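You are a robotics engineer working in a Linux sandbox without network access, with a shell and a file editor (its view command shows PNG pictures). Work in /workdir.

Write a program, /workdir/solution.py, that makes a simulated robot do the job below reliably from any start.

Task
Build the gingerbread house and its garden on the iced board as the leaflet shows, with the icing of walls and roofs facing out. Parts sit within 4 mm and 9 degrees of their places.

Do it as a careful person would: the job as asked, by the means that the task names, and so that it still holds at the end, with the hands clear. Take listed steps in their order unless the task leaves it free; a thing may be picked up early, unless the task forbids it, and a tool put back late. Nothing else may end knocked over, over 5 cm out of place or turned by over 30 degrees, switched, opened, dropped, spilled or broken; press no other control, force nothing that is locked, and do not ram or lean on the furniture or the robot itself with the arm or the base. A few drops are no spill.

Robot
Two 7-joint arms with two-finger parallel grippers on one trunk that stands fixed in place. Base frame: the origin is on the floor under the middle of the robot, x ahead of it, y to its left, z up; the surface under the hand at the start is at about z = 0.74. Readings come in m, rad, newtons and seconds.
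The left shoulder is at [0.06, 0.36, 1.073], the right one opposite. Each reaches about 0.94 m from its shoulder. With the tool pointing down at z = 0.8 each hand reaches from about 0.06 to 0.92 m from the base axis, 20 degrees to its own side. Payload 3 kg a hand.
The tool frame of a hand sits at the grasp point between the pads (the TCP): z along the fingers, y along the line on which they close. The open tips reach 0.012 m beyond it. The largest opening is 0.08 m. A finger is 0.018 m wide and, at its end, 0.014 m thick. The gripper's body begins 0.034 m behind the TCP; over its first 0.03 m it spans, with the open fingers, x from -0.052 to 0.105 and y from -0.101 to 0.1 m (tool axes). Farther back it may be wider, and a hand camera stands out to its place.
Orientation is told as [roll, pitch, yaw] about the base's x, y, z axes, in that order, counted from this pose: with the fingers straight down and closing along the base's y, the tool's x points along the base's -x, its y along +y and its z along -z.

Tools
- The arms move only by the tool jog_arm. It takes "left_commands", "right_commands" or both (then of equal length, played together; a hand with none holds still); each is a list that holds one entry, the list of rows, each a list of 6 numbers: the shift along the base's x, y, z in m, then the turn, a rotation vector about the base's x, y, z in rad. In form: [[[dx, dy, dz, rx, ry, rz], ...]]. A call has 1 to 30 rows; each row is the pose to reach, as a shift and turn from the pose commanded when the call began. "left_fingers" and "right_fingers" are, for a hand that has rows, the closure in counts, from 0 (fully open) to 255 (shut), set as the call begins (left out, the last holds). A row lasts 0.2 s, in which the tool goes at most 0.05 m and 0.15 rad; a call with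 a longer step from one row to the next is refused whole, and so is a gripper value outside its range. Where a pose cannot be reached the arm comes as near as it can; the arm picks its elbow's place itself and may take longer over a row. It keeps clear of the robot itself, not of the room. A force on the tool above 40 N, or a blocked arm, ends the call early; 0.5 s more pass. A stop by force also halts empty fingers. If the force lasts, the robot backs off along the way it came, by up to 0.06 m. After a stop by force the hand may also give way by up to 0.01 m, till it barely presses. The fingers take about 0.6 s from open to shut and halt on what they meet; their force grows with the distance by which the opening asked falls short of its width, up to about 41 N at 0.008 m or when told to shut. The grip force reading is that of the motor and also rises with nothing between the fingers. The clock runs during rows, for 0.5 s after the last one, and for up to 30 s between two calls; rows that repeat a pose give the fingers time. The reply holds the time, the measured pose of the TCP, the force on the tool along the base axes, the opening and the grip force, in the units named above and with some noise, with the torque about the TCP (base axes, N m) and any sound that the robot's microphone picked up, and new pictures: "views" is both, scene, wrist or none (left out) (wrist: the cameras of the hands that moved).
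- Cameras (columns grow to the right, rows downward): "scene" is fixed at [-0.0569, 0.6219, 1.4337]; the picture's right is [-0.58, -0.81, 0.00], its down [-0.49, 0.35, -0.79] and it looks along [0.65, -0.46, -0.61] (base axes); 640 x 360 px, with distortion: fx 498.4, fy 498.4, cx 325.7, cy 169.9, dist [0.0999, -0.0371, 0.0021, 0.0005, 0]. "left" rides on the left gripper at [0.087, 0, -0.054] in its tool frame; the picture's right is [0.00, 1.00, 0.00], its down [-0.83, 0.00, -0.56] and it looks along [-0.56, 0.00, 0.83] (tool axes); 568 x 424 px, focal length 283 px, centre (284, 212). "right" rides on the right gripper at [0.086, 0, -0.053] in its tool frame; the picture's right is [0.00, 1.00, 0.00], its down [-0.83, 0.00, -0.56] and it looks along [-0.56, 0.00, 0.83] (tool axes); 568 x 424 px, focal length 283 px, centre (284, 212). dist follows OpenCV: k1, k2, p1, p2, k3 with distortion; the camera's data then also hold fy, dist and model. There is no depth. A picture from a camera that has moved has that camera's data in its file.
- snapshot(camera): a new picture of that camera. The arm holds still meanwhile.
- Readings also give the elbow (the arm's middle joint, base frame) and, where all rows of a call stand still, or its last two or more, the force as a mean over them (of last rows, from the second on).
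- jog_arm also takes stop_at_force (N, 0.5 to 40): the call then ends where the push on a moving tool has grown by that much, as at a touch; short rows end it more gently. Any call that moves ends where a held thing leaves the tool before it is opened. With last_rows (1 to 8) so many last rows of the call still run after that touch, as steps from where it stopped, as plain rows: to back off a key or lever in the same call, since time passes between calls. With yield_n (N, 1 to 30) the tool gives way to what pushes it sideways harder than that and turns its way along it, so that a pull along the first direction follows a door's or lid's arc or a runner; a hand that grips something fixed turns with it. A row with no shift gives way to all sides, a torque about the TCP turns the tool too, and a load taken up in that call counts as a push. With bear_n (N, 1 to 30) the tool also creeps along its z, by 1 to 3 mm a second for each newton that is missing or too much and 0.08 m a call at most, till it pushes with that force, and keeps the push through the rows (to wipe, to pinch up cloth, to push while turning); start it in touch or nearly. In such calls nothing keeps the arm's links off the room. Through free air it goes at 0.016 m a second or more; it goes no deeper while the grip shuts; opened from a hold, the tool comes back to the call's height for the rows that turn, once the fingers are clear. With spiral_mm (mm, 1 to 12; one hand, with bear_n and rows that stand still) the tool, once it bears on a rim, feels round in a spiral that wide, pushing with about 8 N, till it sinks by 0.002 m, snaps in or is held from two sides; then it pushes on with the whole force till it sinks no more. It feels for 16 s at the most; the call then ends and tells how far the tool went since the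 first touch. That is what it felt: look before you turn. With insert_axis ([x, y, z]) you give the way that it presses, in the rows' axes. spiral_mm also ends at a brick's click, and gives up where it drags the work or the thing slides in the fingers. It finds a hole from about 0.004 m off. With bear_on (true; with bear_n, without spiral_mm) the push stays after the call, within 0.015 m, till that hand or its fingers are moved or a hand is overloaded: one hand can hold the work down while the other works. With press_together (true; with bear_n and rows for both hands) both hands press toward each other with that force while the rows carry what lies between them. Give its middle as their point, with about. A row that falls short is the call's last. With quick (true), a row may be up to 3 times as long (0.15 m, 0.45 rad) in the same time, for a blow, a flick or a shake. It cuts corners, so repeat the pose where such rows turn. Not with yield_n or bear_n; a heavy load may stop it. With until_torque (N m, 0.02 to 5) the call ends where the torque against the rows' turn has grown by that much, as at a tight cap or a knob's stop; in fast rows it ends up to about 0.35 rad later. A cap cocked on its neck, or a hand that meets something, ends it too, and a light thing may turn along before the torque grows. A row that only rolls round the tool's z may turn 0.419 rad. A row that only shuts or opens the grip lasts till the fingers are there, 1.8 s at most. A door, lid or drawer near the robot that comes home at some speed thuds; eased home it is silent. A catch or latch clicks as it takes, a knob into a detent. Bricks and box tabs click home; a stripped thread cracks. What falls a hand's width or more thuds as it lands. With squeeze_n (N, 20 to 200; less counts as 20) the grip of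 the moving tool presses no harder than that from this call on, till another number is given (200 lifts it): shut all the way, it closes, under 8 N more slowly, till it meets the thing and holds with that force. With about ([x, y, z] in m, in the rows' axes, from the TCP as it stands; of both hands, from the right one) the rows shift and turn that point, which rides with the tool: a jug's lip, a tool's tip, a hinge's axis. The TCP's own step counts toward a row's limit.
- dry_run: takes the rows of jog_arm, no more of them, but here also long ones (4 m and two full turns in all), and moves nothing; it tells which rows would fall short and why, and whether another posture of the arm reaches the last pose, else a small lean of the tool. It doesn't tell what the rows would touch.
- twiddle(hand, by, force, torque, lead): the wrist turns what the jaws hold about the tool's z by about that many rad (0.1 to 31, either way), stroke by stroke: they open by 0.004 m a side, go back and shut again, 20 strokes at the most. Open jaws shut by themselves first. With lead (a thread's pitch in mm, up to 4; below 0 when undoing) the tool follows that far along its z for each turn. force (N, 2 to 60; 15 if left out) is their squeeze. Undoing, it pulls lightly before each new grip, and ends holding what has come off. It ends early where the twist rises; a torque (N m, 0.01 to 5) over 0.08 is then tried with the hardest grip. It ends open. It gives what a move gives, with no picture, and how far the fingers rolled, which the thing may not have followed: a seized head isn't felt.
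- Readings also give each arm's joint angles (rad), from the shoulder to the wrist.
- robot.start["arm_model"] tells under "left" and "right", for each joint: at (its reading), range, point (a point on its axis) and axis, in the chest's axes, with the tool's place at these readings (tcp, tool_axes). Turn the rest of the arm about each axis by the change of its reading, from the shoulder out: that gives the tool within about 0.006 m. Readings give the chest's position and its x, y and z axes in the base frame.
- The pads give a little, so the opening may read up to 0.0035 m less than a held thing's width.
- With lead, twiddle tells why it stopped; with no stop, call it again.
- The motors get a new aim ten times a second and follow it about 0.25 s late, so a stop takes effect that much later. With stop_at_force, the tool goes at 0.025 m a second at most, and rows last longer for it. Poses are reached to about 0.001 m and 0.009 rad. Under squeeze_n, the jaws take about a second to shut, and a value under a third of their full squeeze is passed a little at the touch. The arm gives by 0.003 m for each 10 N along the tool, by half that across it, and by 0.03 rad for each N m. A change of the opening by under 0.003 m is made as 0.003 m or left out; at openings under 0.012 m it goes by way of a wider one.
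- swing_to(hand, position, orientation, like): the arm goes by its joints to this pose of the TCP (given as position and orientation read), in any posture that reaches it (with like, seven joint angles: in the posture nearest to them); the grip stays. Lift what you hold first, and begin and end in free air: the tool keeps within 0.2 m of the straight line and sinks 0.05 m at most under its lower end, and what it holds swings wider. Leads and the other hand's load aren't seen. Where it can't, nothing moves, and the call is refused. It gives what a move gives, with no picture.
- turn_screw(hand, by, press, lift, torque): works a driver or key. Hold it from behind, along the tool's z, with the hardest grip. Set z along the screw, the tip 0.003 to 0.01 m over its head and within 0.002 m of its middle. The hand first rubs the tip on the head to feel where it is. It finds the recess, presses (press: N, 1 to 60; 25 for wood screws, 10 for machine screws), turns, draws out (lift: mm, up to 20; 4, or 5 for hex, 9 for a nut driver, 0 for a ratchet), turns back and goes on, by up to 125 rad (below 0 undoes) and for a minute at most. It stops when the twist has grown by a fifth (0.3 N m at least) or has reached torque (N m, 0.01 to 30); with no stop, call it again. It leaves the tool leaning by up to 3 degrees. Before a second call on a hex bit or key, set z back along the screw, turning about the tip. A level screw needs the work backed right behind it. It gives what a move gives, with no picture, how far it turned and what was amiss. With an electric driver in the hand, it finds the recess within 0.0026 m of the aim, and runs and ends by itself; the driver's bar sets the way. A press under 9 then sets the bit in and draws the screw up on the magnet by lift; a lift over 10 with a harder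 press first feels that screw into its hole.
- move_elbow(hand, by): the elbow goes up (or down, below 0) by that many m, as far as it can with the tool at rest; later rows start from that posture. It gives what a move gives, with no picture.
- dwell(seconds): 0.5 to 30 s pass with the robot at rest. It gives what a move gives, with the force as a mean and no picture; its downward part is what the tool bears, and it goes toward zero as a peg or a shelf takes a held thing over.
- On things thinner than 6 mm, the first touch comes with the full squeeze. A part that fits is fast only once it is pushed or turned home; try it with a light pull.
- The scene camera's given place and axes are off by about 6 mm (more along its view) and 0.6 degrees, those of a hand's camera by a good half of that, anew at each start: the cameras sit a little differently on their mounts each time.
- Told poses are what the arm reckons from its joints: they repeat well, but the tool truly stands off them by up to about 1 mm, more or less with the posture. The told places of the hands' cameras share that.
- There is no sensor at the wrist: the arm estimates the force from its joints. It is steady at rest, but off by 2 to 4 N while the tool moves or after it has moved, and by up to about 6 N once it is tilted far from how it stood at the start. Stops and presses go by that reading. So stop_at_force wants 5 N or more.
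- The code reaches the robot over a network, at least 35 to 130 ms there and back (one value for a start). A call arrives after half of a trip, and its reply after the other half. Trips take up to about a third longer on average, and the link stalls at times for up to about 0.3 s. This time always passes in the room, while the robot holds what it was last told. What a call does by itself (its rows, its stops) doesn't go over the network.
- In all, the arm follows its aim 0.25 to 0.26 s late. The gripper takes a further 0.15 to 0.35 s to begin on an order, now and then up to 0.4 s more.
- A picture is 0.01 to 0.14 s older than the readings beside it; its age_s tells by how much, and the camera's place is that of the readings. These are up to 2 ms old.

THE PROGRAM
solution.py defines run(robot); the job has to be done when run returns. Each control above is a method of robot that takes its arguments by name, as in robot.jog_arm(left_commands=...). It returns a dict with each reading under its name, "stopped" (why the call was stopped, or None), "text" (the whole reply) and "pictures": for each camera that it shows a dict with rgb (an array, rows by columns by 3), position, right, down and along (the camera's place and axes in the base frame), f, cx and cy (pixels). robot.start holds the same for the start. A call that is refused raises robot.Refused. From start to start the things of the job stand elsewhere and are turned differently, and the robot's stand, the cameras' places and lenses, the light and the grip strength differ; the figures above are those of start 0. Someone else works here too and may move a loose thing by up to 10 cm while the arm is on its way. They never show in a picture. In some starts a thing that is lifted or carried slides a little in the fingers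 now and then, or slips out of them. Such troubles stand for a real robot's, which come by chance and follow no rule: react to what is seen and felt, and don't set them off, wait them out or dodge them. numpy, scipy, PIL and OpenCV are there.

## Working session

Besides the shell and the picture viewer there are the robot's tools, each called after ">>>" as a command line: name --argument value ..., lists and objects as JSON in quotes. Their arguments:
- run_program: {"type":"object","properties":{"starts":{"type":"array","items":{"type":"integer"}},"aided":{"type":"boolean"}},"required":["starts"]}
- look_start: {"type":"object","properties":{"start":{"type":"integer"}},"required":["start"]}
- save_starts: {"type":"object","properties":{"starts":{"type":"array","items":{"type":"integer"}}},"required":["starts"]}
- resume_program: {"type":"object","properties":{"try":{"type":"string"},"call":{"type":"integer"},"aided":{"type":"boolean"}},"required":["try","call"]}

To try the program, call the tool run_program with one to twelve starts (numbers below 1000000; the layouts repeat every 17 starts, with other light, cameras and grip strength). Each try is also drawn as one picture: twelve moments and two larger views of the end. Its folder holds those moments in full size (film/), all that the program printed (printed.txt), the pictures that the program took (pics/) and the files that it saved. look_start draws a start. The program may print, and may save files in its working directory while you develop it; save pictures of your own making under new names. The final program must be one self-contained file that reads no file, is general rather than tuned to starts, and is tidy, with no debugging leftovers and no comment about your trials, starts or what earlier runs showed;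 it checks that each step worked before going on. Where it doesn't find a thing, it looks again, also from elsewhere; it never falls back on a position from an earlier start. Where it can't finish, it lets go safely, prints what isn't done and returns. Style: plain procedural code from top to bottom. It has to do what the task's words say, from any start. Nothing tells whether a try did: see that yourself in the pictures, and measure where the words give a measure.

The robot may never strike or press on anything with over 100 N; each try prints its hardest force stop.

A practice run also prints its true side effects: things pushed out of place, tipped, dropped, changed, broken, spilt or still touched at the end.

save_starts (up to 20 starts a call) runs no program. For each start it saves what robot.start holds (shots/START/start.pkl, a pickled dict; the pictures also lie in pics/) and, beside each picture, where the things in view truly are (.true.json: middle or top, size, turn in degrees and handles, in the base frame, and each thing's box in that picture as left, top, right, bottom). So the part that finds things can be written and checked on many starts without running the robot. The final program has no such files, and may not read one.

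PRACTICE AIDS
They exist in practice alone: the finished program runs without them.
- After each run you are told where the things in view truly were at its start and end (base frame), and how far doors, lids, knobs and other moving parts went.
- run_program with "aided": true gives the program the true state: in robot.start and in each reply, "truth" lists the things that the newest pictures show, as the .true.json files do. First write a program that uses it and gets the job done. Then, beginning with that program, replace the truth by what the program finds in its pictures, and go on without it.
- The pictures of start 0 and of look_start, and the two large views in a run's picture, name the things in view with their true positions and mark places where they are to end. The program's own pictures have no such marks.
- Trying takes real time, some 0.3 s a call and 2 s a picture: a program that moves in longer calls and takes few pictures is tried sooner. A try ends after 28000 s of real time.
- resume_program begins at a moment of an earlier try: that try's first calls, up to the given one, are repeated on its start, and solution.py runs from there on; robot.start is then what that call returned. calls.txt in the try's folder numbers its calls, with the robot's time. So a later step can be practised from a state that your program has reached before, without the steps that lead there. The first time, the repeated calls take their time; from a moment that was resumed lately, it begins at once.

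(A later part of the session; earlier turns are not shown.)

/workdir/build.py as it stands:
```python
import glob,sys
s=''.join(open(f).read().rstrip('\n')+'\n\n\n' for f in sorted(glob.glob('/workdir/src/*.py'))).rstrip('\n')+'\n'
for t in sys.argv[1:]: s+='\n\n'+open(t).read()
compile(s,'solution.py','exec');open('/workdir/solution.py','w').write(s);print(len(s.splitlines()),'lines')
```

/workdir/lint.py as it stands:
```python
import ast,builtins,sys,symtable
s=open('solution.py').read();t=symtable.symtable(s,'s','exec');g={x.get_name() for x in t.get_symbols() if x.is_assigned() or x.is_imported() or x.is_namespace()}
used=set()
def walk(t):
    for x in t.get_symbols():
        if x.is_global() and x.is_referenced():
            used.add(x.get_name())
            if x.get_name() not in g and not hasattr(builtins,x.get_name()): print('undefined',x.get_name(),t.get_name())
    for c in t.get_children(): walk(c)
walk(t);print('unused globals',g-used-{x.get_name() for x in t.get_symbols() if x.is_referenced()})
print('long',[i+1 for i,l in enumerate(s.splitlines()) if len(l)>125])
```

View /workdir/runs/045_start189/film/11_1804s.png

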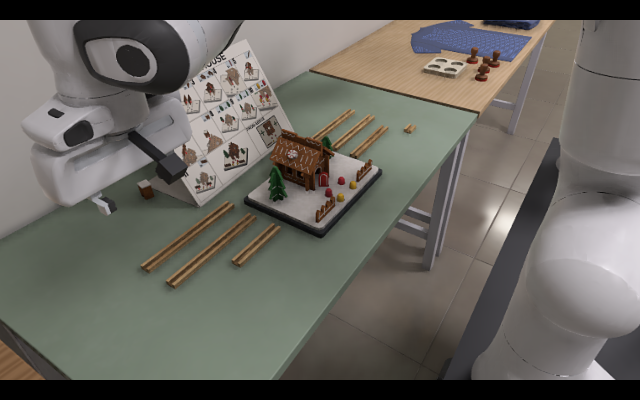

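```bash
cd /workdir; cat src/e_board.py src/i_track.py
```

```text
# ---------------------------------------------------------------------------------------------------
# Looking: where to hold a camera, where the board is, and how the cameras sit on the hands
# ---------------------------------------------------------------------------------------------------

def resting_parts(job):
    return [part for part in job.parts if part["pose"] is not None and not among(part, job.held.values())]


def standing_things(job):
    return job.fixtures + resting_parts(job)


def hand_faces(job, hand):
    boxes = hand_boxes(job.reading[hand + "_opening"]) + np.array([[-1], [1]]) * (1.5 * MM, 0, 1.5 * MM)
    return [face for box in boxes for face in box_faces(box)], tool_pose(job, hand)


def take_view(job, hand):
    """A new picture from the hand's camera, once the arm is at rest."""
    jog(job, hand, job.aim[hand][None], views="wrist")
    view = make_view(job.reading["pictures"][hand], job.balance[hand])
    return dict(view, hand=hand, hands=[hand_faces(job, each) for each in HANDS],
                camera=shifted(view["told"], job.offset[hand]) @ job.mount[hand],
                told_tool=shifted(tool_pose(job, hand), -job.bias[hand]))


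def in_scene(job, view, without=()):
    """The view with the hands and all known things drawn in, but for those left out."""
    things = standing_things(job) + [part for part in job.held.values() if part]
    return with_known(view, view["hands"] + [(thing["shape"]["faces"], thing["pose"]) for thing in things
                                             if not among(thing, without)])


def cameras_around(target, distances):
    """Camera poses that look at the target, with the heading, dip, roll and distance of each."""
    grid = np.meshgrid(np.arange(-180, 180, 15) * DEG, np.array([20, 30, 42, 55, 70, 85]) * DEG,
                       np.array([0, -40, 40, -90, 90, 180]) * DEG, distances)
    heading, dip, roll, distance = [values.ravel() for values in grid]
    cameras = np.tile(np.eye(4), (len(roll), 1, 1))
    cameras[:, :3, :3] = Rotation.from_euler("ZYZ", np.c_[heading, dip + 90 * DEG, roll + 90 * DEG]).as_matrix()
    cameras[:, :3, 3] = target - cameras[:, :3, 2] * distance[:, None]
    return SimpleNamespace(poses=cameras, along=cameras[:, :3, 2], heading=heading, dip=dip, roll=roll, distance=distance)


def hidden_share(camera, points, things):
    view = dict(camera=camera, f=200.0, centre=np.array([80.0, 80.0]), size=np.array([160, 160]))
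    return 1 - pixel_index(with_known(view, things), points)[1].mean()


def viewpoints(job, hand, cameras, cost, points=None, blockers=(), keep_off=()):
    """The least costly camera poses that the hand has room for: its tool's pose, and what share of the points is hidden."""
    tools = cameras.poses @ inverse(job.lens[hand] @ job.mount[hand])
    joints, strain = solve_joints(job.arms[hand], tools)
    effort = np.abs(joints - joint_angles(job, hand)).max(1)
    cost = cost + 0.5 * strain + 0.12 * effort + 0.6 * np.maximum(tools[:, 2, 2] + 0.75, 0)
    cost += 0.5 * setbacks_at(job, hand, tools, 0.1)
    around = surroundings(job, other_than=hand)
    boxes = np.concatenate([hand_boxes(0)[:6], hand_boxes(FULL_OPENING)])
    balls = link_balls(job.arms[hand], joints)
    choices, hidden = [], {}
    for k in np.argsort(cost)[:np.isfinite(cost).sum()]:
        if len(choices) >= 4 and cost[k] > choices[0].cost:
            break
        place = cameras.heading[k], cameras.dip[k], cameras.distance[k]
        if len(choices) >= 8 and cost[k] + 3 * hidden.get(place, 0) > choices[7].cost:
            continue
        if all(min(boxes_clearance(zone, tools[k], boxes), links_clearance(zone, balls[k])) > 20 * MM
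               for zone in (around, *keep_off)):
            if place not in hidden:
                hidden[place] = 0 if points is None else hidden_share(cameras.poses[k], points, blockers)
            choices.append(SimpleNamespace(tool=tools[k], hidden=hidden[place], cost=cost[k] + 3 * hidden[place]))
            choices.sort(key=lambda choice: choice.cost)
    return choices[:8]


def aim_camera(job, hand, choices):
    return any(try_travel(job, hand, choice.tool, FULL_OPENING) for choice in choices)


def look_at(job, hand, target, heading, dip, distance):
    """A view of the target from about that direction and distance, or None if the hand can get nowhere near."""
    cameras = cameras_around(target, distance * np.array([0.85, 1, 1.2, 1.45]))
    along = np.array([np.cos(heading) * np.cos(dip), np.sin(heading) * np.cos(dip), -np.sin(dip)])
    cost = 3 * np.linalg.norm(cameras.along - along, axis=1) + 2 * np.abs(np.log(cameras.distance / distance))
    return take_view(job, hand) if aim_camera(job, hand, viewpoints(job, hand, cameras, cost)) else None


def spot_board(views, height):
    """The board's rough pose, from the dark lines of its slots and rim, and how well they match (0 to 1)."""
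    def dark_lines(gray):
        lines = cv2.morphologyEx(gray, cv2.MORPH_CLOSE, np.ones((7, 7), np.uint8)) - gray
        return cv2.GaussianBlur(np.minimum(lines, 0.6), (0, 0), 1.5), cv2.GaussianBlur(gray, (0, 0), 1.5)

    cell = 2.5 * MM
    ground = np.stack(np.meshgrid(np.arange(0.15, 1.15, cell), np.arange(-0.7, 0.7, cell), height), -1)[:, :, 0]
    maps = []
    for view in views:
        gray = np.log(cv2.GaussianBlur(view["image"].min(2), (0, 0), 0.6) + 20)
        maps.append(dark_lines(sample(gray, project(view, ground))))
    patch = np.stack(np.meshgrid(np.arange(-60, 61) * cell, np.arange(-70, 71) * cell, 0), -1)[:, :, 0]
    best = (-1, None)
    for yaw in np.arange(-180, 180, 6) * DEG:
        local = carry(turn(z=-yaw), patch)
        icing = distance_from(BOARD, np.eye(4), local - (0, 0, 2 * MM)) < 0
        rim = (np.abs(local[..., :2]) < BOARD["box"][1, :2] + 2 * MM).all(-1)
        model = dark_lines(np.where(icing, 1.2, np.where(rim, 0, 0.7)).astype(np.float32))
        scores = [sum(cv2.matchTemplate(seen, part, cv2.TM_CCOEFF_NORMED) for seen, part in zip(both, model)) / 2
                  for both in maps]
        score = np.sum([cv2.dilate(np.clip(each, 0, 1), np.ones((5, 5), np.uint8)) ** 3 for each in scores], 0)
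        row, column = np.unravel_index(cv2.GaussianBlur(score, (0, 0), 1.5).argmax(), score.shape)
        if score[row, column] > best[0]:
            best = (score[row, column], shift(*ground[row + 70, column + 60]) @ turn(z=yaw))
    return best[1], min(best[0] ** (1 / 3), 1)


def white_balance(views, board):
    """Gains for red, green and blue that make the board's icing white."""
    icing = carry(board, BOARD["surface"][BOARD["surface"][:, 2] > -1e-6, :3])
    colours = []
    for view in views:
        index, seen = pixel_index(with_known(view, view["hands"]), icing)
        colours.append(view["picture"]["rgb"][index][seen])
    colours = np.vstack(colours).astype(float) + 1
    colours = colours[(colours.max(1) < 250) & (colours[:, 1] >= np.percentile(colours[:, 1], 25))]
    return np.median(colours[:, 1:2] / colours, 0) if len(colours) else np.ones(3)


def calibrate(job, views, things, reaches):
    """Fits the hand cameras and the upright things, the board first, to the views. Gives the share of edges found.

    A camera sits off on its mount, an arm stands off its told poses, and it does so a little more in each view."""
    spread = np.array([(0.05, 0.05, 0.05, 0.001, 0.001, 0.05)] + [(0.003, 0.003, 0.001, 0.02, 0.003, 0.03)] * len(things[1:])
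                      + [np.repeat(pair, 3) for pair in [(6 * MM, 0.01)] * 2 + [(0.6 * MM, 1e-6)] * 2
                         + [(0.4 * MM, 0.0007)] * len(views)])
    twists = np.zeros(spread.shape)
    mounts, offsets, sags = len(things) + np.array([0, 2, 4])
    twists[mounts:offsets] = [to_twist(job.mount[hand]) for hand in HANDS]
    twists[offsets:sags, :3] = [job.offset[hand] for hand in HANDS]
    starts = [thing["pose"] for thing in things]
    for count, reach in enumerate(reaches):
        effects, rows = [], []
        for k, view in enumerate(views):
            side = HANDS.index(view["hand"])
            view["camera"] = (shifted(view["told"], twists[offsets + side, :3]) @ from_twist(twists[sags + k])
                              @ from_twist(twists[mounts + side]))
            if count % 3 == 0:
                seen = in_scene(job, view, [job.leaflet])
                view["edges"] = [visible_edges(thing["shape"], thing["pose"], seen) for thing in things]
            for j, (thing, edges) in enumerate(zip(things, view["edges"])):
                points, gradient, misses, weights, _ = match_edges(edges, thing["pose"], view, reach)
                effect = np.zeros((len(points), *twists.shape))
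                effect[:, j] = motion_effect(points, gradient, thing["pose"])
                effect[:, mounts + side] = effect[:, sags + k] = -motion_effect(points, gradient, view["camera"])
                effect[:, offsets + side, :3] = -gradient
                effects.append(sparse.csr_array(effect.reshape(len(points), twists.size)))
                rows.append((misses, weights * edges["telling"]))
        effect, (misses, weights) = sparse.vstack(effects), np.hstack(rows)
        twists += robust_solve(effect, misses, weights, twists.ravel(), spread.ravel(), max(reach / 4, 0.6)).reshape(-1, 6)
        for thing, start, twist in zip(things, starts, twists):
            thing["pose"] = start @ from_twist(twist)
    share = np.mean((weights > 0.2) & (np.abs(misses) < 1)) if len(misses) else 0
    if share > 0.4:
        job.table = things[0]["pose"][2, 3] - BOARD_HEIGHT
        for side, hand in enumerate(HANDS):
            job.mount[hand], job.offset[hand] = from_twist(twists[mounts + side]), twists[offsets + side, :3]
            tie_tool_to_camera(job, hand, [view for view in views if view["hand"] == hand])
    return share


def tie_tool_to_camera(job, hand, views):
    """Finds the camera's place on the tool, and the bias by which the tool's readings agree with the camera's."""
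    if len(views) > 3:
        effect = np.vstack([np.c_[view["told_tool"][:3, :3], np.eye(3)] for view in views])
        gaps = np.concatenate([(view["told"] - view["told_tool"])[:3, 3] for view in views])
        job.lens[hand][:3, 3], bias = np.linalg.lstsq(effect, gaps, rcond=None)[0].reshape(2, 3)
        job.aim[hand] = shifted(job.aim[hand], bias + job.offset[hand] - job.bias[hand])
        job.bias[hand] = bias + job.offset[hand]


def find_board(job):
    """Finds the board and calibrates the hand cameras on it."""
    views = [make_view(picture) for picture in job.robot.start["pictures"].values()]
    table = job.table
    for attempt in range(4):
        board, likeness = spot_board(views, table + BOARD_HEIGHT)
        if likeness > 0.45 or attempt:
            job.leaflet = dict(shape=LEAFLET, pose=board @ LEAFLET_BOUND, margin=10 * MM)
            job.fixtures = [job.leaflet]
            close = []
            for hand in HANDS:
                for ahead, heading, dip, distance in ((0, 0, 55, 0.33), (0, -50, 45, 0.3), (-0.03, -90, 62, 0.28),
                                                      (-0.03, 0, 85, 0.27), (-0.02, 35, 50, 0.27)):
                    target = board[:3, 3] + (ahead, 0, 0)
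                    close.append(look_at(job, hand, target, SIDE[hand] * heading * DEG, dip * DEG, distance))
                park(job, hand)
            close = [view for view in close if view]
            if len(close) > 5:
                board = spot_board(close, table + BOARD_HEIGHT)[0]
                job.balance = {hand: white_balance([v for v in close if v["hand"] == hand], board) for hand in HANDS}
                close = [view | make_view(view["picture"], job.balance[view["hand"]]) for view in close]
                board = dict(shape=BOARD, pose=board)
                if calibrate(job, close, [board], (16, 16, 12, 12, 8, 5, 3, 2.5, 2.5)) > 0.5:
                    job.board = board
                    job.fixtures.append(board)
                    return close
        wide = [look_at(job, hand, np.array([0.6, SIDE[hand] * (0.15 + 0.1 * attempt), table]), 0, 60 * DEG, 0.45)
                for hand in HANDS]
        views = [view for view in wide if view] or views
    raise Trouble("the board was not found")
# ---------------------------------------------------------------------------------------------------
# Keeping track of the parts
# ---------------------------------------------------------------------------------------------------

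SEATED = 3 * MM, 6 * DEG          # how near its place a part has to be seen
WIDE_LOOKS = [(0.04, 0.33, 0, 45, 0.38), (-0.08, 0.36, 0, 80, 0.33), (0.05, 0.38, 75, 48, 0.35),
              (0.17, 0.33, 10, 80, 0.3), (0.07, 0.33, -75, 48, 0.36)]
WIDER_LOOKS = [(-0.1, 0.12, -20, 75, 0.3), (0.15, 0.12, -30, 65, 0.3), (0.1, 0.55, 40, 60, 0.33),
               (-0.1, 0.55, 40, 75, 0.33), (-0.02, 0.3, 130, 60, 0.3)]


def middle_of(part):
    return carry(part["pose"], part["shape"]["middle"])


def missing_parts(job):
    return [part for part in job.parts if part["pose"] is None]


def parts_near(job, point, radius):
    return [part for part in resting_parts(job)
            if np.linalg.norm(middle_of(part) - point) < radius + part["shape"]["radius"]]


def nearest_twin(shape, pose, goal):
    """Of all poses that serve as the goal, the one that is turned most like the pose."""
    if is_round(shape):
        relative = inverse(goal) @ pose
        return goal @ turn(z=np.arctan2(relative[1, 0] - relative[0, 1], relative[0, 0] + relative[1, 1]))
    return min((goal @ twin for twin in shape["twins"]), key=lambda twin: gap_between(twin, pose)[1])


def misfit(shape, pose, goal):
    """How far a part's middle is from where it should be, and by what angle the part is turned."""
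    centre = shift(*shape["middle"])
    return gap_between(pose @ centre, nearest_twin(shape, pose, goal) @ centre)


def part_in_place(job, step):
    for part in resting_parts(job):
        if part["kind"] == step["kind"]:
            distance, angle = misfit(part["shape"], part["pose"], job.board["pose"] @ step["pose"])
            if distance < SEATED[0] and angle < SEATED[1]:
                return part
    return None


def is_built_on(job, part):
    """Whether the part is in its place with another one on it. That one hides it, and would show if it had moved."""
    names = {step["name"] for step in STEPS if step["kind"] == part["kind"] and part_in_place(job, step) is part}
    return any(names & set(step["rests_on"]) and part_in_place(job, step) for step in STEPS)


def on_board(job, view):
    """The view with its camera set right by the board's edges, and the sag: how that moves the hand's tool."""
    spread = np.repeat([0.5 * MM, 0.001], 3)
    seen = fit_pose(BOARD, job.board["pose"], [in_scene(job, view, [job.board])], spread, (4, 3, 2, 2), view["camera"])[0]
    change, tool = job.board["pose"] @ inverse(seen), view["told_tool"][:3, 3]
    return dict(view, camera=change @ view["camera"], sag=carry(change, tool) - tool)


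def look_around(job, point, looks=((-70, 42), (0, 80), (15, 42), (90, 50)), distance=0.24):
    """Views of a point from several sides, by the free hands."""
    views = []
    for hand in [hand for hand in HANDS if not job.held[hand]]:
        park(job, OTHER[hand])
        views += [look_at(job, hand, point, SIDE[hand] * heading * DEG, dip * DEG, distance) for heading, dip in looks]
    return [on_board(job, view) for view in views if view]


def look_over_table(job, looks):
    """Views of the table on both sides of the board."""
    views = []
    for hand in [hand for hand in HANDS if not job.held[hand]]:
        for ahead, out, heading, dip, distance in looks:
            target = np.r_[job.board["pose"][:2, 3] + (ahead, SIDE[hand] * out), job.table + 0.02]
            views.append(look_at(job, hand, target, SIDE[hand] * heading * DEG, dip * DEG, distance))
        park(job, hand)
    return [view for view in views if view]


def fit_in_place(job, part, views):
    """The fit of a resting part at its pose, in the views that show it best."""
    views = best_views([in_scene(job, view, [part]) for view in views], middle_of(part), 6)
    return max((judged_fit(part["shape"], part["pose"], views, np.repeat([spread * MM, spread * 0.015], 3), reaches)
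                for spread, reaches in ((0.3, (2.5, 2, 2)), (1, (4, 3, 2, 2)))), key=lambda fit: fit.sureness)


def glance_over(job, views, doubt=0.12):
    """Notes the places of nearby parts that these views speak against, for a closer look."""
    for part in resting_parts(job):
        close = [view for view in views if np.linalg.norm(view["camera"][:3, 3] - middle_of(part)) < 0.36]
        fit = close and not is_built_on(job, part) and fit_in_place(job, part, close)
        if fit and fit.sureness < doubt and fit.evidence > 60:
            job.doubts += [middle_of(part)] * all(np.linalg.norm(middle_of(part) - place) > 0.08 for place in job.doubts)


def review(job, part, views, doubt):
    """Checks a resting part in views from all round. It gets a new pose if it has moved, and none if it is gone."""
    shape, pose, stayed = part["shape"], part["pose"], fit_in_place(job, part, views)
    same = misfit(shape, stayed.pose, pose)[0] < 1.5 * MM
    if stayed.sureness > CERTAIN and same or stayed.evidence < 40:
        return
    starts = [stayed.pose] + [pose @ turn(x=angle * DEG) for angle in (-12, 12) if shape["plate"]]
    moved = max((refit(job, shape, start, stayed.views, [part]) for start in starts), key=lambda fit: fit.merit)
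    moved = best_nearby(job, shape, moved, [part])
    if moved.sureness > max(SURE, stayed.sureness + 0.2) and moved.evidence > 0.7 * stayed.evidence:
        part["pose"] = settled(job, shape, moved.pose)
    elif stayed.sureness > SURE and not same:
        part["pose"] = settled(job, shape, stayed.pose)
    elif stayed.sureness < doubt:
        nudged = tracked_fit(job, shape, pose, stayed.views, np.repeat([5 * MM, 0.03], 3), shift(*middle_of(part)), 12)
        part["pose"] = settled(job, shape, nudged.pose) if nudged.sureness > SURE and nudged.evidence > 60 else None


def search_near(job, point, views):
    """Looks for missing parts around a point, in views of it, and checks the other parts there."""
    hints = []
    for doubt, needed in ((0.1, SURE), (0.25, LIKELY)):
        for part in sorted(parts_near(job, point, 0.15), key=lambda each: -middle_of(each)[2]):
            if not is_built_on(job, part):
                review(job, part, views, doubt)
        hints = search_missing(job, views, point, np.array([0.16, 0.16, 0.16]), needed)
    return hints


def find_parts(job, places=()):
    """Looks at the places, and then farther afield, till no part is missing."""
    places, looks = list(places), [WIDE_LOOKS, WIDER_LOOKS]
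    for _ in range(10):
        if places:
            place = places.pop(0)
            hints = search_near(job, place, look_around(job, place))
            places += [hint for hint in hints if np.linalg.norm(hint - place) > 0.05][:1]
        elif looks and missing_parts(job):
            job.overview += look_over_table(job, looks.pop(0))
            places = search_table(job)
        if not missing_parts(job):
            break
    job.overview = []


def look_after(job, part, lost):
    """Looks over the place where the part was last, once the hands are empty."""
    place = np.r_[middle_of(part)[:2], floor_height(job, middle_of(part)) + 0.02]
    if lost:
        part["pose"] = None
    find_parts(job, [place])


def is_laid_out(job, part):
    """Whether the part seems to stand in a rack if it is a plate, and else to rest the right way up."""
    shape = part["shape"]
    return is_racked(job, part) if shape["plate"] else part["pose"][2, :3] @ shape["rests"][0][2, :3] > 0.95


def search_table(job):
    return search_missing(job, job.overview, job.board["pose"][:3, 3] + (0.03, 0, 0), np.array([0.3, 0.7, 0.1]), SURE)


def survey(job):
    """Finds the board, the leaflet, the racks and all parts. The plates in the racks help to calibrate the cameras.

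    A part that seems to rest oddly from afar is looked for anew from close by."""
    close = find_board(job)
    wide = look_over_table(job, WIDE_LOOKS)
    job.leaflet.update(pose=find_leaflet(job, close + wide[::len(WIDE_LOOKS)]), margin=3 * MM)
    job.overview = wide + close[::3]
    search_table(job)
    job.fixtures += racks_under(job, job.parts)
    calibrate(job, close + wide, [job.board] + [part for part in job.parts if is_racked(job, part)], (4, 3, 3, 2, 2, 2))
    for part in resting_parts(job):
        part["pose"] = settled(job, part["shape"], part["pose"])
    if missing_parts(job):
        find_parts(job, search_table(job))
    for part in job.parts:
        if part["pose"] is not None and not is_laid_out(job, part):
            look_after(job, part, True)
    job.fixtures[2:] = racks_under(job, job.parts)
    job.overview = []
```

```bash
cd /workdir; cat src/f_search.py; sed -n 1,30p src/a_geometry.py; sed -n 108,165p src/b_kit.py
```

```text
# ---------------------------------------------------------------------------------------------------
# Finding the leaflet and the parts
# ---------------------------------------------------------------------------------------------------

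FLIPS = [turn(x=np.pi), turn(y=np.pi), turn(y=np.pi / 2)]
RESTS = np.array([np.eye(4), turn(x=90 * DEG), turn(x=-90 * DEG), turn(y=90 * DEG), turn(y=-90 * DEG), turn(x=np.pi)])
RACK_FLOOR = 4 * MM
CERTAIN, SURE, LIKELY = 0.8, 0.55, 0.38    # shares of a part's edges that have to be seen


def find_leaflet(job, views):
    """The leaflet's pose, from the step between paper and table along its lower edge and sides."""
    rim = [((x, 0, 0), (0, 0, 1)) for x in np.linspace(-200, 200, 14)]
    rim += [((side * 210, 0, z), (-side, 0, 0)) for side in (1, -1) for z in (15, 35, 55)]
    points, inward = np.array(rim).transpose(1, 0, 2)
    views = [in_scene(job, view, [job.leaflet]) for view in views]
    middle, span = np.array([0.22, 0, 0]), np.array([0.12, 0.16, 40 * DEG])
    for count, step in ((12000, 9), (3000, 4), (2000, 2)):
        tries = middle + span * job.random.uniform(-1, 1, (count, 3))
        poses = np.tile(np.eye(4), (count, 1, 1))
        poses[:, :3, :3] = Rotation.from_euler("z", tries[:, 2:]).as_matrix()
        poses[:, :3, 3] = np.c_[tries[:, :2], np.full(count, -BOARD_HEIGHT)]
        poses = job.board["pose"] @ poses @ LEAFLET_LEAN
        score = np.zeros(count)
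        for view in views:
            (inner, seen), (outer, also) = [pixel_index(view, placed_points(poses, (points + s * step * inward) * MM))
                                            for s in (1, -1)]
            white = view["maps"]["white"].astype(np.int16)
            score += np.sum((white[inner] - white[outer]) * seen * also, 1)
        middle, span = tries[score.argmax()], np.array([0.1, 0.3, 0.25]) * span
    return poses[score.argmax()]


def placed_points(poses, points):
    return points.astype(np.float32) @ np.swapaxes(poses[:, :3, :3], 1, 2).astype(np.float32) \
        + poses[:, None, :3, 3].astype(np.float32)


def gain_at(view, colour, index, credit=0.2):
    """For these pixels: 1 where they have the colour, but only credit if a known thing accounts for it, else -1."""
    if colour not in view["gains"]:
        view["gains"][colour] = (cv2.morphologyEx(view["maps"][colour], cv2.MORPH_CLOSE, np.ones((5, 5), np.uint8)) & 254
                                 | explained(view, colour))
    code = view["gains"][colour][index]
    return np.where(code & 1, 1 + credit, 2) * (code / 255) - 1


def surface_sample(shape, count):
    area = np.cumsum(shape["surface"][:, 6])
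    picks = np.searchsorted(area, (np.arange(count) * 0.618034 % 1) * area[-1])
    return shape["surface"][picks], shape["surface_colours"][picks]


def colour_score(shape, poses, views, count, credit=0.2):
    """For each pose: how much of the shape lies on its own colours, and how much of it is in sight at all."""
    surface, colours = surface_sample(shape, count)
    points = placed_points(poses, surface[:, :3])
    score, seen = np.zeros((2, len(poses)))
    for view in views:
        to_eye = np.einsum("nji,nj->ni", poses[:, :3, :3], view["camera"][:3, 3] - poses[:, :3, 3]) - shape["middle"]
        index, visible = pixel_index(view, points)
        weight = np.maximum(unit(to_eye) @ surface[:, 3:6].T, 0) * visible
        for colour in set(colours):
            own = colours == colour
            score += np.sum(weight[:, own] * gain_at(view, colour, (index[0][:, own], index[1][:, own]), credit), 1)
        seen += weight.sum(1)
    return score / count, seen / count


def best_views(views, point, count):
    """Those of the views that show the point from nearest."""
    cloud = point + 0.02 * np.vstack([np.eye(3), -np.eye(3)[:2], np.zeros((1, 3))])
    worth = [pixel_index(view, cloud)[1].mean() / np.linalg.norm(view["camera"][:3, 3] - point) for view in views]
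    return [views[k] for k in np.argsort(worth)[::-1][:count] if worth[k] > 0] or views[:1]


def floor_height(job, points):
    local = carry(inverse(job.board["pose"]), points)
    return job.table + BOARD_HEIGHT * (np.abs(local[..., :2]) < BOARD["box"][1, :2]).all(-1)


def colour_cloud(job, shape, views, middle, span):
    """Points in a box on the table that have the shape's colour in the views, with nothing known to account for it.

    A view in which a white cap or knob could hide that colour has no say."""
    points = job.random.uniform(-1, 1, (int(5e5 * span[0] * span[1] * 4) + 30000, 3))
    points = np.c_[middle[:2] + points[:, :2] * span[:2], job.table + 3 * MM + points[:, 2] ** 2 * span[2]]
    score, seen = np.zeros((2, len(points)))
    for view in views:
        index, visible = pixel_index(view, points.astype(np.float32))
        gain = gain_at(view, shape["colour"], index)
        if "white" in shape["surface_colours"]:
            visible &= (gain > 0) | (gain_at(view, "white", index) < 0.6)
        score += gain * visible
        seen += visible
    return points[(score > 0.3 * seen) & (score > 1.1)]


def lowest_corner(shape, poses):
    return (poses[:, 2, :3] @ shape["corners"].T).min(1) + poses[:, 2, 3]


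def scatter(job, shape, cloud, count):
    """Random poses with their middles in the cloud. Most of them rest on a side, the others lean."""
    random = job.random
    poses = RESTS[random.choice(6, count, p=[0.4, 0.22, 0.22, 0.05, 0.05, 0.06])]
    leaning = random.random(count) < 0.3
    lean = Rotation.from_rotvec(random.normal(0, 0.5, (count, 3)) * leaning[:, None])
    headings = Rotation.from_euler("z", random.uniform(0, 2 * np.pi, (count, 1)))
    poses[:, :3, :3] = (headings * lean).as_matrix() @ poses[:, :3, :3]
    middles = cloud[random.integers(len(cloud), size=count)]
    poses[:, :3, 3] = middles - poses[:, :3, :3] @ shape["middle"]
    above = lowest_corner(shape, poses) - floor_height(job, middles)
    poses[:, 2, 3] -= np.where(random.random(count) < 0.75, above, np.minimum(above, 0))
    return poses


def climb(job, shape, poses, views):
    """Lets each of the poses drift to a better colour score nearby."""
    random, count, brood = job.random, len(poses), 12
    for scale in np.geomspace(1, 0.15, 14):
        steps = random.normal(0, scale, (count, brood, 6)) * np.repeat([7 * MM, 0.2], 3)
        steps[:, ::2, 2:5] = 0
        steps[:, 0] = 0
        tries = np.repeat(poses, brood, 0) @ shift(*shape["middle"])
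        tries[:, :3, :3] = Rotation.from_rotvec(steps[..., 3:].reshape(-1, 3)).as_matrix() @ tries[:, :3, :3]
        tries = shifted(tries, steps[..., :3].reshape(-1, 3)) @ shift(*-shape["middle"])
        tries[:, 2, 3] += np.maximum(job.table - lowest_corner(shape, tries), 0)
        scores = colour_score(shape, tries, views, 90)[0].reshape(count, brood)
        poses = tries[np.arange(count) * brood + scores.argmax(1)]
    return poses, scores.max(1)


def distinct(shape, poses, scores, count, apart):
    """The best of the poses that put the shape's box in different places."""
    marks = placed_points(poses, shape["middle"] + np.vstack([np.zeros(3), np.diag(shape["box"][1] - shape["middle"])]))
    marks[:, 1:] = np.abs(marks[:, 1:] - marks[:, :1])
    order, kept = np.argsort(-scores)[:40 * count], []
    while len(order) and len(kept) < count:
        kept.append(order[0])
        order = order[np.abs(marks[order] - marks[order[0]]).max((1, 2)) > apart]
    return poses[kept]


def judged_fit(shape, pose, views, spread, reaches, credit=0.7, **options):
    """A fit, with how sure it is by edges and colours, and its merit against other fits in the same views."""
    pose, share, evidence = fit_pose(shape, pose, views, spread, reaches, **options)
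    score, seen = colour_score(shape, pose[None], views, 600, credit)
    colour = step_up(score[0] / (seen[0] + 0.01), -0.4, 0.3)
    return SimpleNamespace(pose=pose, sureness=share * colour, colour=colour, views=views, evidence=evidence,
                           merit=share * colour * max(score[0], 0.01) * shape["surface"][:, 6].sum())


def is_better(fit, rival, margin, factor):
    """Whether a fit is surer than its rival by that margin, and finds more points of its edges by that factor."""
    return (fit.sureness > rival.sureness + margin and fit.merit > rival.merit
            and fit.sureness * fit.evidence > factor * rival.sureness * rival.evidence)


def tracked_fit(job, shape, pose, views, spread, about, tries):
    """Fits a part that has most likely stayed at the pose. A fit farther off, by about spread, has to be clearly better."""
    stayed = judged_fit(shape, pose, views, np.minimum(spread, np.repeat([0.25 * MM, 0.003], 3)), (2.5, 2, 2),
                        about=about, creases=True)
    fits = []
    enough = (0.88, 0.75, 0.75, 0.75, SURE)
    while len(fits) < tries and max(fit.sureness for fit in fits + [stayed]) < enough[min(len(fits), 4)]:
        start = about @ from_twist(job.random.normal(size=6) * spread * min(len(fits) / 6, 1.5)) @ inverse(about) @ pose
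        fits.append(judged_fit(shape, start, views, spread, (9, 7, 5, 4, 3, 2, 2, 2), about=about, creases=True))
    moved = max(fits, key=lambda fit: fit.sureness * fit.merit, default=stayed)
    return moved if is_better(moved, stayed, 0.08, 1) else stayed


def is_doubtful(fit, needed=0.3):
    """Whether the views speak against a fit. Few edges may stand out where a part is seen against its like."""
    return fit.sureness < needed if fit.evidence > 40 else fit.colour < 0.4


def settled(job, shape, pose):
    """The pose of a resting part, set level and onto the floor under it where it is nearly so."""
    middle = carry(pose, shape["middle"])
    axis = np.abs(pose[2, :3]).argmax()
    level = turn(*np.cross(pose[:3, axis] * np.sign(pose[2, axis]), UP))
    level = shift(*middle) @ level @ shift(*-middle) @ pose
    if np.linalg.norm(carry(level, shape["corners"]) - carry(pose, shape["corners"]), axis=1).max() > 2.5 * MM:
        return pose
    floors = job.table + np.array([0, BOARD_HEIGHT - SLOT_DEPTH, BOARD_HEIGHT] + [RACK_FLOOR] * shape["plate"])
    fall = min(floors - lowest_corner(shape, level[None])[0], key=abs)
    return shifted(level, fall * UP * (abs(fall) < 2 * MM))


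def intrusion(job, shape, pose, without):
    """The share of the shape's skin that would lie inside the table or inside other things."""
    skin, middle = carry(pose, shape["skin"][::2]), carry(pose, shape["middle"])
    inside = skin[:, 2] < job.table - 2.5 * MM
    for thing in standing_things(job):
        reach = shape["radius"] + thing["shape"]["radius"]
        if not among(thing, without) and np.linalg.norm(middle_of(thing) - middle) < reach:
            inside |= distance_from(thing["shape"], thing["pose"], skin) < -2 * MM
    return inside.mean()


def refit(job, shape, pose, views, without=()):
    """Fits a resting part from a rough pose. A fit counts for little where the part has no room, or is barely in sight."""
    fit = judged_fit(shape, pose, views, np.repeat([6 * MM, 0.12], 3), (7, 7, 5, 4, 3, 2, 2, 2), credit=0.2)
    trust = (1 - 0.8 * step_up(intrusion(job, shape, fit.pose, without), 0.02, 0.1)) * step_up(fit.evidence, 10, 70)
    fit.sureness, fit.merit = fit.sureness * trust, fit.merit * trust
    return fit


def best_nearby(job, shape, fit, without=()):
    """The fit, or a better one just beside it: a line of icing may have passed for an edge."""
    nudges = [shift(x=x * MM, z=z * MM) for x, z in ((10, 0), (-10, 0), (0, 10), (0, -10))
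              if fit.sureness < CERTAIN and shape["radius"] > 25 * MM]
    return max([fit] + [refit(job, shape, fit.pose @ nudge, fit.views, without) for nudge in nudges],
               key=lambda each: each.merit)


def icing_forward(shape, pose, views):
    """Evidence that a plate's icing lies on its -y face (above 0) or on its other face (below 0)."""
    solid = shape["solids"][0]
    grid = np.stack(np.meshgrid(*[np.arange(solid["low"][k], solid["high"][k], 1.3 * MM) for k in range(3)]), -1)[0]
    grid = grid[outline_distance(solid, grid) < -2.5 * MM]
    evidence = 0
    for view in views:
        to_eye = unit(carry(inverse(pose), view["camera"][:3, 3]) - shape["middle"])
        index, visible = pixel_index(view, carry(pose, grid * (1, -np.sign(to_eye[1]), 1)))
        if visible.sum() > 50 and abs(to_eye[1]) > 0.3:
            blue = view["image"][index][visible, 2] + 8
            iced = np.mean(blue > 1.8 * np.median(blue))
            evidence -= to_eye[1] * visible.mean() * np.clip(iced / 0.03 - 1, -1, 1)
    return evidence


def search(job, shape, views, middle, span):
    """The best fit of the shape in a box on the table, or None if its colour is not there."""
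    cloud = colour_cloud(job, shape, views, middle, span)
    if len(cloud) < 2:
        return None
    poses = scatter(job, shape, cloud, int(np.clip(12 * len(cloud), 3000, 16000)))
    poses = distinct(shape, poses, colour_score(shape, poses, views, 36)[0], 50, 12 * MM)
    poses = distinct(shape, *climb(job, shape, poses, views), 6, 8 * MM)
    fits = [refit(job, shape, pose, best_views(views, carry(pose, shape["middle"]), 6)) for pose in poses]
    best = max(fits, key=lambda fit: fit.sureness * fit.merit)
    centre = shift(*shape["middle"])
    flipped = climb(job, shape, np.array([best.pose @ centre @ flip @ inverse(centre) for flip in FLIPS]), best.views)[0]
    fits = [best] + [refit(job, shape, pose, best.views) for pose in (best.pose, *flipped)]
    return best_nearby(job, shape, max(fits, key=lambda fit: fit.merit))


def likeliest_part(job, part, fit):
    """Among the missing parts that look alike, the one that fits best where this one was found, with its fit."""
    best = part, fit
    for rival in job.parts:
        shape = rival["shape"]
        if (rival["pose"] is None and shape is not part["shape"] and shape["colour"] == part["shape"]["colour"]
                and 0.7 < shape["radius"] / part["shape"]["radius"] < 1.45):
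            starts = np.array([fit.pose, fit.pose @ shift(*part["shape"]["middle"] - shape["middle"])])
            for start in (fit.pose, *climb(job, shape, starts, fit.views)[0]):
                other = refit(job, shape, start, fit.views)
                if other.merit > best[1].merit:
                    best = rival, other
    return best


def search_missing(job, views, middle, span, needed):
    """Looks for the parts without a pose, the large ones first. Gives the places of finds that were not sure enough."""
    hints, seen = [], None
    for part in sorted(job.parts, key=lambda each: -each["shape"]["surface"][:, 6].sum()):
        while part["pose"] is None:
            seen = seen or [in_scene(job, view) for view in views]
            fit = search(job, part["shape"], seen, middle, span)
            if fit is None or fit.sureness < needed:
                hints += [carry(fit.pose, part["shape"]["middle"])] if fit and fit.sureness > 0.1 else []
                break
            found, fit = likeliest_part(job, part, fit)
            turned = found["shape"]["plate"] and icing_forward(found["shape"], fit.pose, seen) < 0
            found["pose"] = settled(job, found["shape"], fit.pose) @ turn(z=np.pi * turned)
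            seen = None
    return hints


def is_racked(job, part):
    return (part["pose"] is not None and part["shape"]["plate"] and part["pose"][2, 2] > 0.95
            and 1.5 * MM < part["pose"][2, 3] - job.table < 8 * MM)


def racks_under(job, parts):
    """The racks: one runs under each row of upright plates that stand a little above the table."""
    racked = [part for part in parts if is_racked(job, part)]
    racks = []
    for part in sorted(racked, key=lambda each: -each["shape"]["box"][1, 0]):
        pose = shift(*part["pose"][:2, 3], job.table) @ turn(z=heading_of(part["pose"]))
        row = [other for other in racked if (np.abs(carry(inverse(pose), other["pose"][:3, 3])[:2]) < (0.17, 0.01)).all()]
        if among(part, row):
            along, off, _ = np.vstack([carry(inverse(pose) @ other["pose"], other["shape"]["box"] * (1, 0, 0))
                                       for other in row]).T
            slant, offset = np.polyfit(along, off, 1)
            racks.append(dict(shape=rack_shape(along.min() / MM - 6, along.max() / MM + 6),
                              pose=pose @ shift(y=offset) @ turn(z=slant)))
            racked = [other for other in racked if not among(other, row)]
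    return racks
"""Builds the gingerbread house and its garden with two arms and their hand cameras.

The program keeps a model of the table top: every part is a set of prisms with a pose. Poses come from
fitting the parts' outlines to the pictures. Grips and paths are chosen in that model, for reach and
clearance, and every move of a part is checked in new pictures. A part that has fallen is looked for,
taken up as it lies and, where needed, passed from hand to hand.

Lengths are in metres, but the tables of shapes are in millimetres. A pose is a 4 x 4 matrix.
"""
from functools import cache
from itertools import product
from types import SimpleNamespace

import cv2
import numpy as np
from scipy import sparse
from scipy.spatial import KDTree
from scipy.spatial.transform import Rotation

MM = 0.001
DEG = np.pi / 180
HANDS = ("left", "right")
OTHER = {"left": "right", "right": "left"}
SIDE = {"left": 1, "right": -1}
UP = np.array([0.0, 0.0, 1.0])


class Trouble(Exception):
    """A step did not go as planned."""

LEAFLET = make_shape([block(-210, 210, 0, 3, 0, 297, "any")], 3 * MM)
LEAFLET_LEAN = turn(z=-90 * DEG) @ turn(x=-30 * DEG)
LEAFLET_BOUND = shift(0.13, 0, -BOARD_HEIGHT) @ LEAFLET_LEAN    # the leaflet stands no nearer to the board than this
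UNSEEN_HEIGHT = 0.11                                            # nothing else on the table is taller than this
SHAPES = {
    "side wall": plate([(0, 0), (58, 0), (58, 74)] + notch(43, 74, -33.5)[::-1] + [(0, 74)],
                       both_sides((0, 0, 0, 74), (14, 0, 14, 74), (28, 0, 28, 74), (52, 0, 52, 74),
                                  (17, 0, 17, 32), (17, 52.5, 17, 74), (26, 42, 58, 42)),
                       holes=[rectangle(8, 26, 32, 52.5), rectangle(-26, -8, 32, 52.5)]),
    "door gable": gable(arch(13, 30) + [(13, 0)], [(13, 18, 47, 18), (13, 28, 47, 28), (0, 39.4, 0, 103)]),
    "window gable": gable([(0, 0)], [(0, 0, 0, 51.3), (0, 68.7, 0, 103)], [polygon(10.3, 12, 0, 60)]),
    "door": plate([(0, 0), (12.5, 0)] + arch(12.5, 37.2)[::-1],
                  across(*[(12.5, z) for z in (5, 10, 20, 32, 36.5)]) + both_sides((0, 0, 0, 49.7)), "red",
                  twins=[ABOUT_FACE]),
    "roof": roof(),
    "ridge": plate([(0, 0)] + notch(43, 0, 8) + [(60, 0), (60, 38), (14.5, 38), (12.5, 33), (0, 33)],
                   both_sides((0, 0, 0, 33), (25, 0, 25, 38), (52, 0, 52, 38)), twins=[ABOUT_FACE]),
    "chimney": chimney(),
    "tall fir foot": fir_foot(TALL_TIERS, (8.5, 87), 43.5),
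    "short fir foot": fir_foot(SHORT_TIERS, (8.5, 65), 33),
    "tall fir tip": fir_tip(TALL_TIERS, (2, 92), 37),
    "short fir tip": fir_tip(SHORT_TIERS, (2, 66), 26),
    "red gumdrop": gumdrop("red"),
    "yellow gumdrop": gumdrop("yellow"),
    "fence": plate([(0, 0), (37, 0), (37, 33), (30, 40), (23, 33), (23, 24), (17, 24), (17, 33), (10, 40), (3, 33),
                    (3, 24), (0, 24)], both_sides((10, 0, 10, 40), (30, 0, 30, 40)) + across((37, 12), (37, 24)),
                   twins=[ABOUT_FACE]),
}


def step(name, kind, place, heading, rise, rests_on=(), lean=0, covers=()):
    """A step of the leaflet: a part's place on the board, and from how high it has to come straight down."""
    pose = shift(*np.array(place) * MM) @ turn(z=heading * DEG) @ turn(x=lean * DEG)
    return dict(name=name, kind=kind, pose=pose, rise=rise * MM, rests_on=rests_on, needs={*rests_on, *covers})


WALLS, GABLES = ("left wall", "right wall"), ("front gable", "rear gable")
STEPS = [
    step("left wall", "side wall", (HOUSE_X, 33, -8), 180, 8),
    step("right wall", "side wall", (HOUSE_X, -33, -8), 0, 8),
    step("rear gable", "window gable", (HOUSE_X + 43, 0, 0), 90, 66, WALLS),
    step("front gable", "door gable", (HOUSE_X - 43, 0, 0), -90, 66, WALLS),
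    step("door", "door", (-27.1, 5, -8), 35, 8),
    step("left roof", "roof", (HOUSE_X, 52, 59.3), 180, 8, GABLES, -45),
    step("right roof", "roof", (HOUSE_X, -52, 59.3), 0, 8, GABLES, -45),
    step("ridge", "ridge", (HOUSE_X, 0, 84.2), 0, 22, GABLES),
    step("chimney", "chimney", (HOUSE_X, 0, 108.3), 90, 15, ("ridge",), covers=("left roof", "right roof")),
    step("tall fir foot", "tall fir foot", (HOUSE_X, 108, -8), -90, 8),
    step("short fir foot", "short fir foot", (HOUSE_X, -108, -8), -90, 8),
    step("tall fir tip", "tall fir tip", (HOUSE_X, 108, 0), 0, 79, ("tall fir foot",)),
    step("short fir tip", "short fir tip", (HOUSE_X, -108, 0), 0, 57, ("short fir foot",)),
    step("left red gumdrop", "red gumdrop", (-58, 30, -8), 0, 8),
    step("right red gumdrop", "red gumdrop", (-58, -30, -8), 0, 8),
    step("left yellow gumdrop", "yellow gumdrop", (-92, 30, -8), 0, 8),
    step("right yellow gumdrop", "yellow gumdrop", (-92, -30, -8), 0, 8),
    step("left fence", "fence", (-90, 93, -8), -90, 8),
    step("right fence", "fence", (-90, -93, -8), -90, 8),
]
```

```bash
cd /workdir; mkdir -p bak/src14 && cp src/*.py bak/src14/; python build.py; python lint.py; tail -22 solution.py; grep -n "pickle\|open(\|truth\|CAP\|time\." solution.py | head; wc solution.py; md5sum solution.py; cp solution.py bak/final_candidate1.py
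```

```text
2909 lines
unused globals {'run'}
long []
            elif looked_over:
                return
            else:
                looked_over = True
                looks = (-80, 35), (-25, 35), (10, 70)
                glance_over(job, look_around(job, job.board["pose"][:3, 3] + 0.03 * UP, looks, 0.26), 0.4)
        except Trouble as trouble:
            print(trouble)
            if isinstance(trouble, Stuck):
                legs[steps[0]["name"]] += 4


def run(robot):
    job = new_job(robot)
    for stages in ((survey, build), (empty_hands,), (clear_hands,)):
        try:
            for stage in stages:
                stage(job)
        except Trouble as trouble:
            print(trouble)
    undone = [step["name"] for step in STEPS if not (job.board and step["name"] in done_steps(job))]
    print("Not done: " + ", ".join(undone) if undone else "The house and its garden are built.")
  2909  19247 151981 solution.py
c46ca1d69d88e132f675ffd9e738737e  solution.py
```

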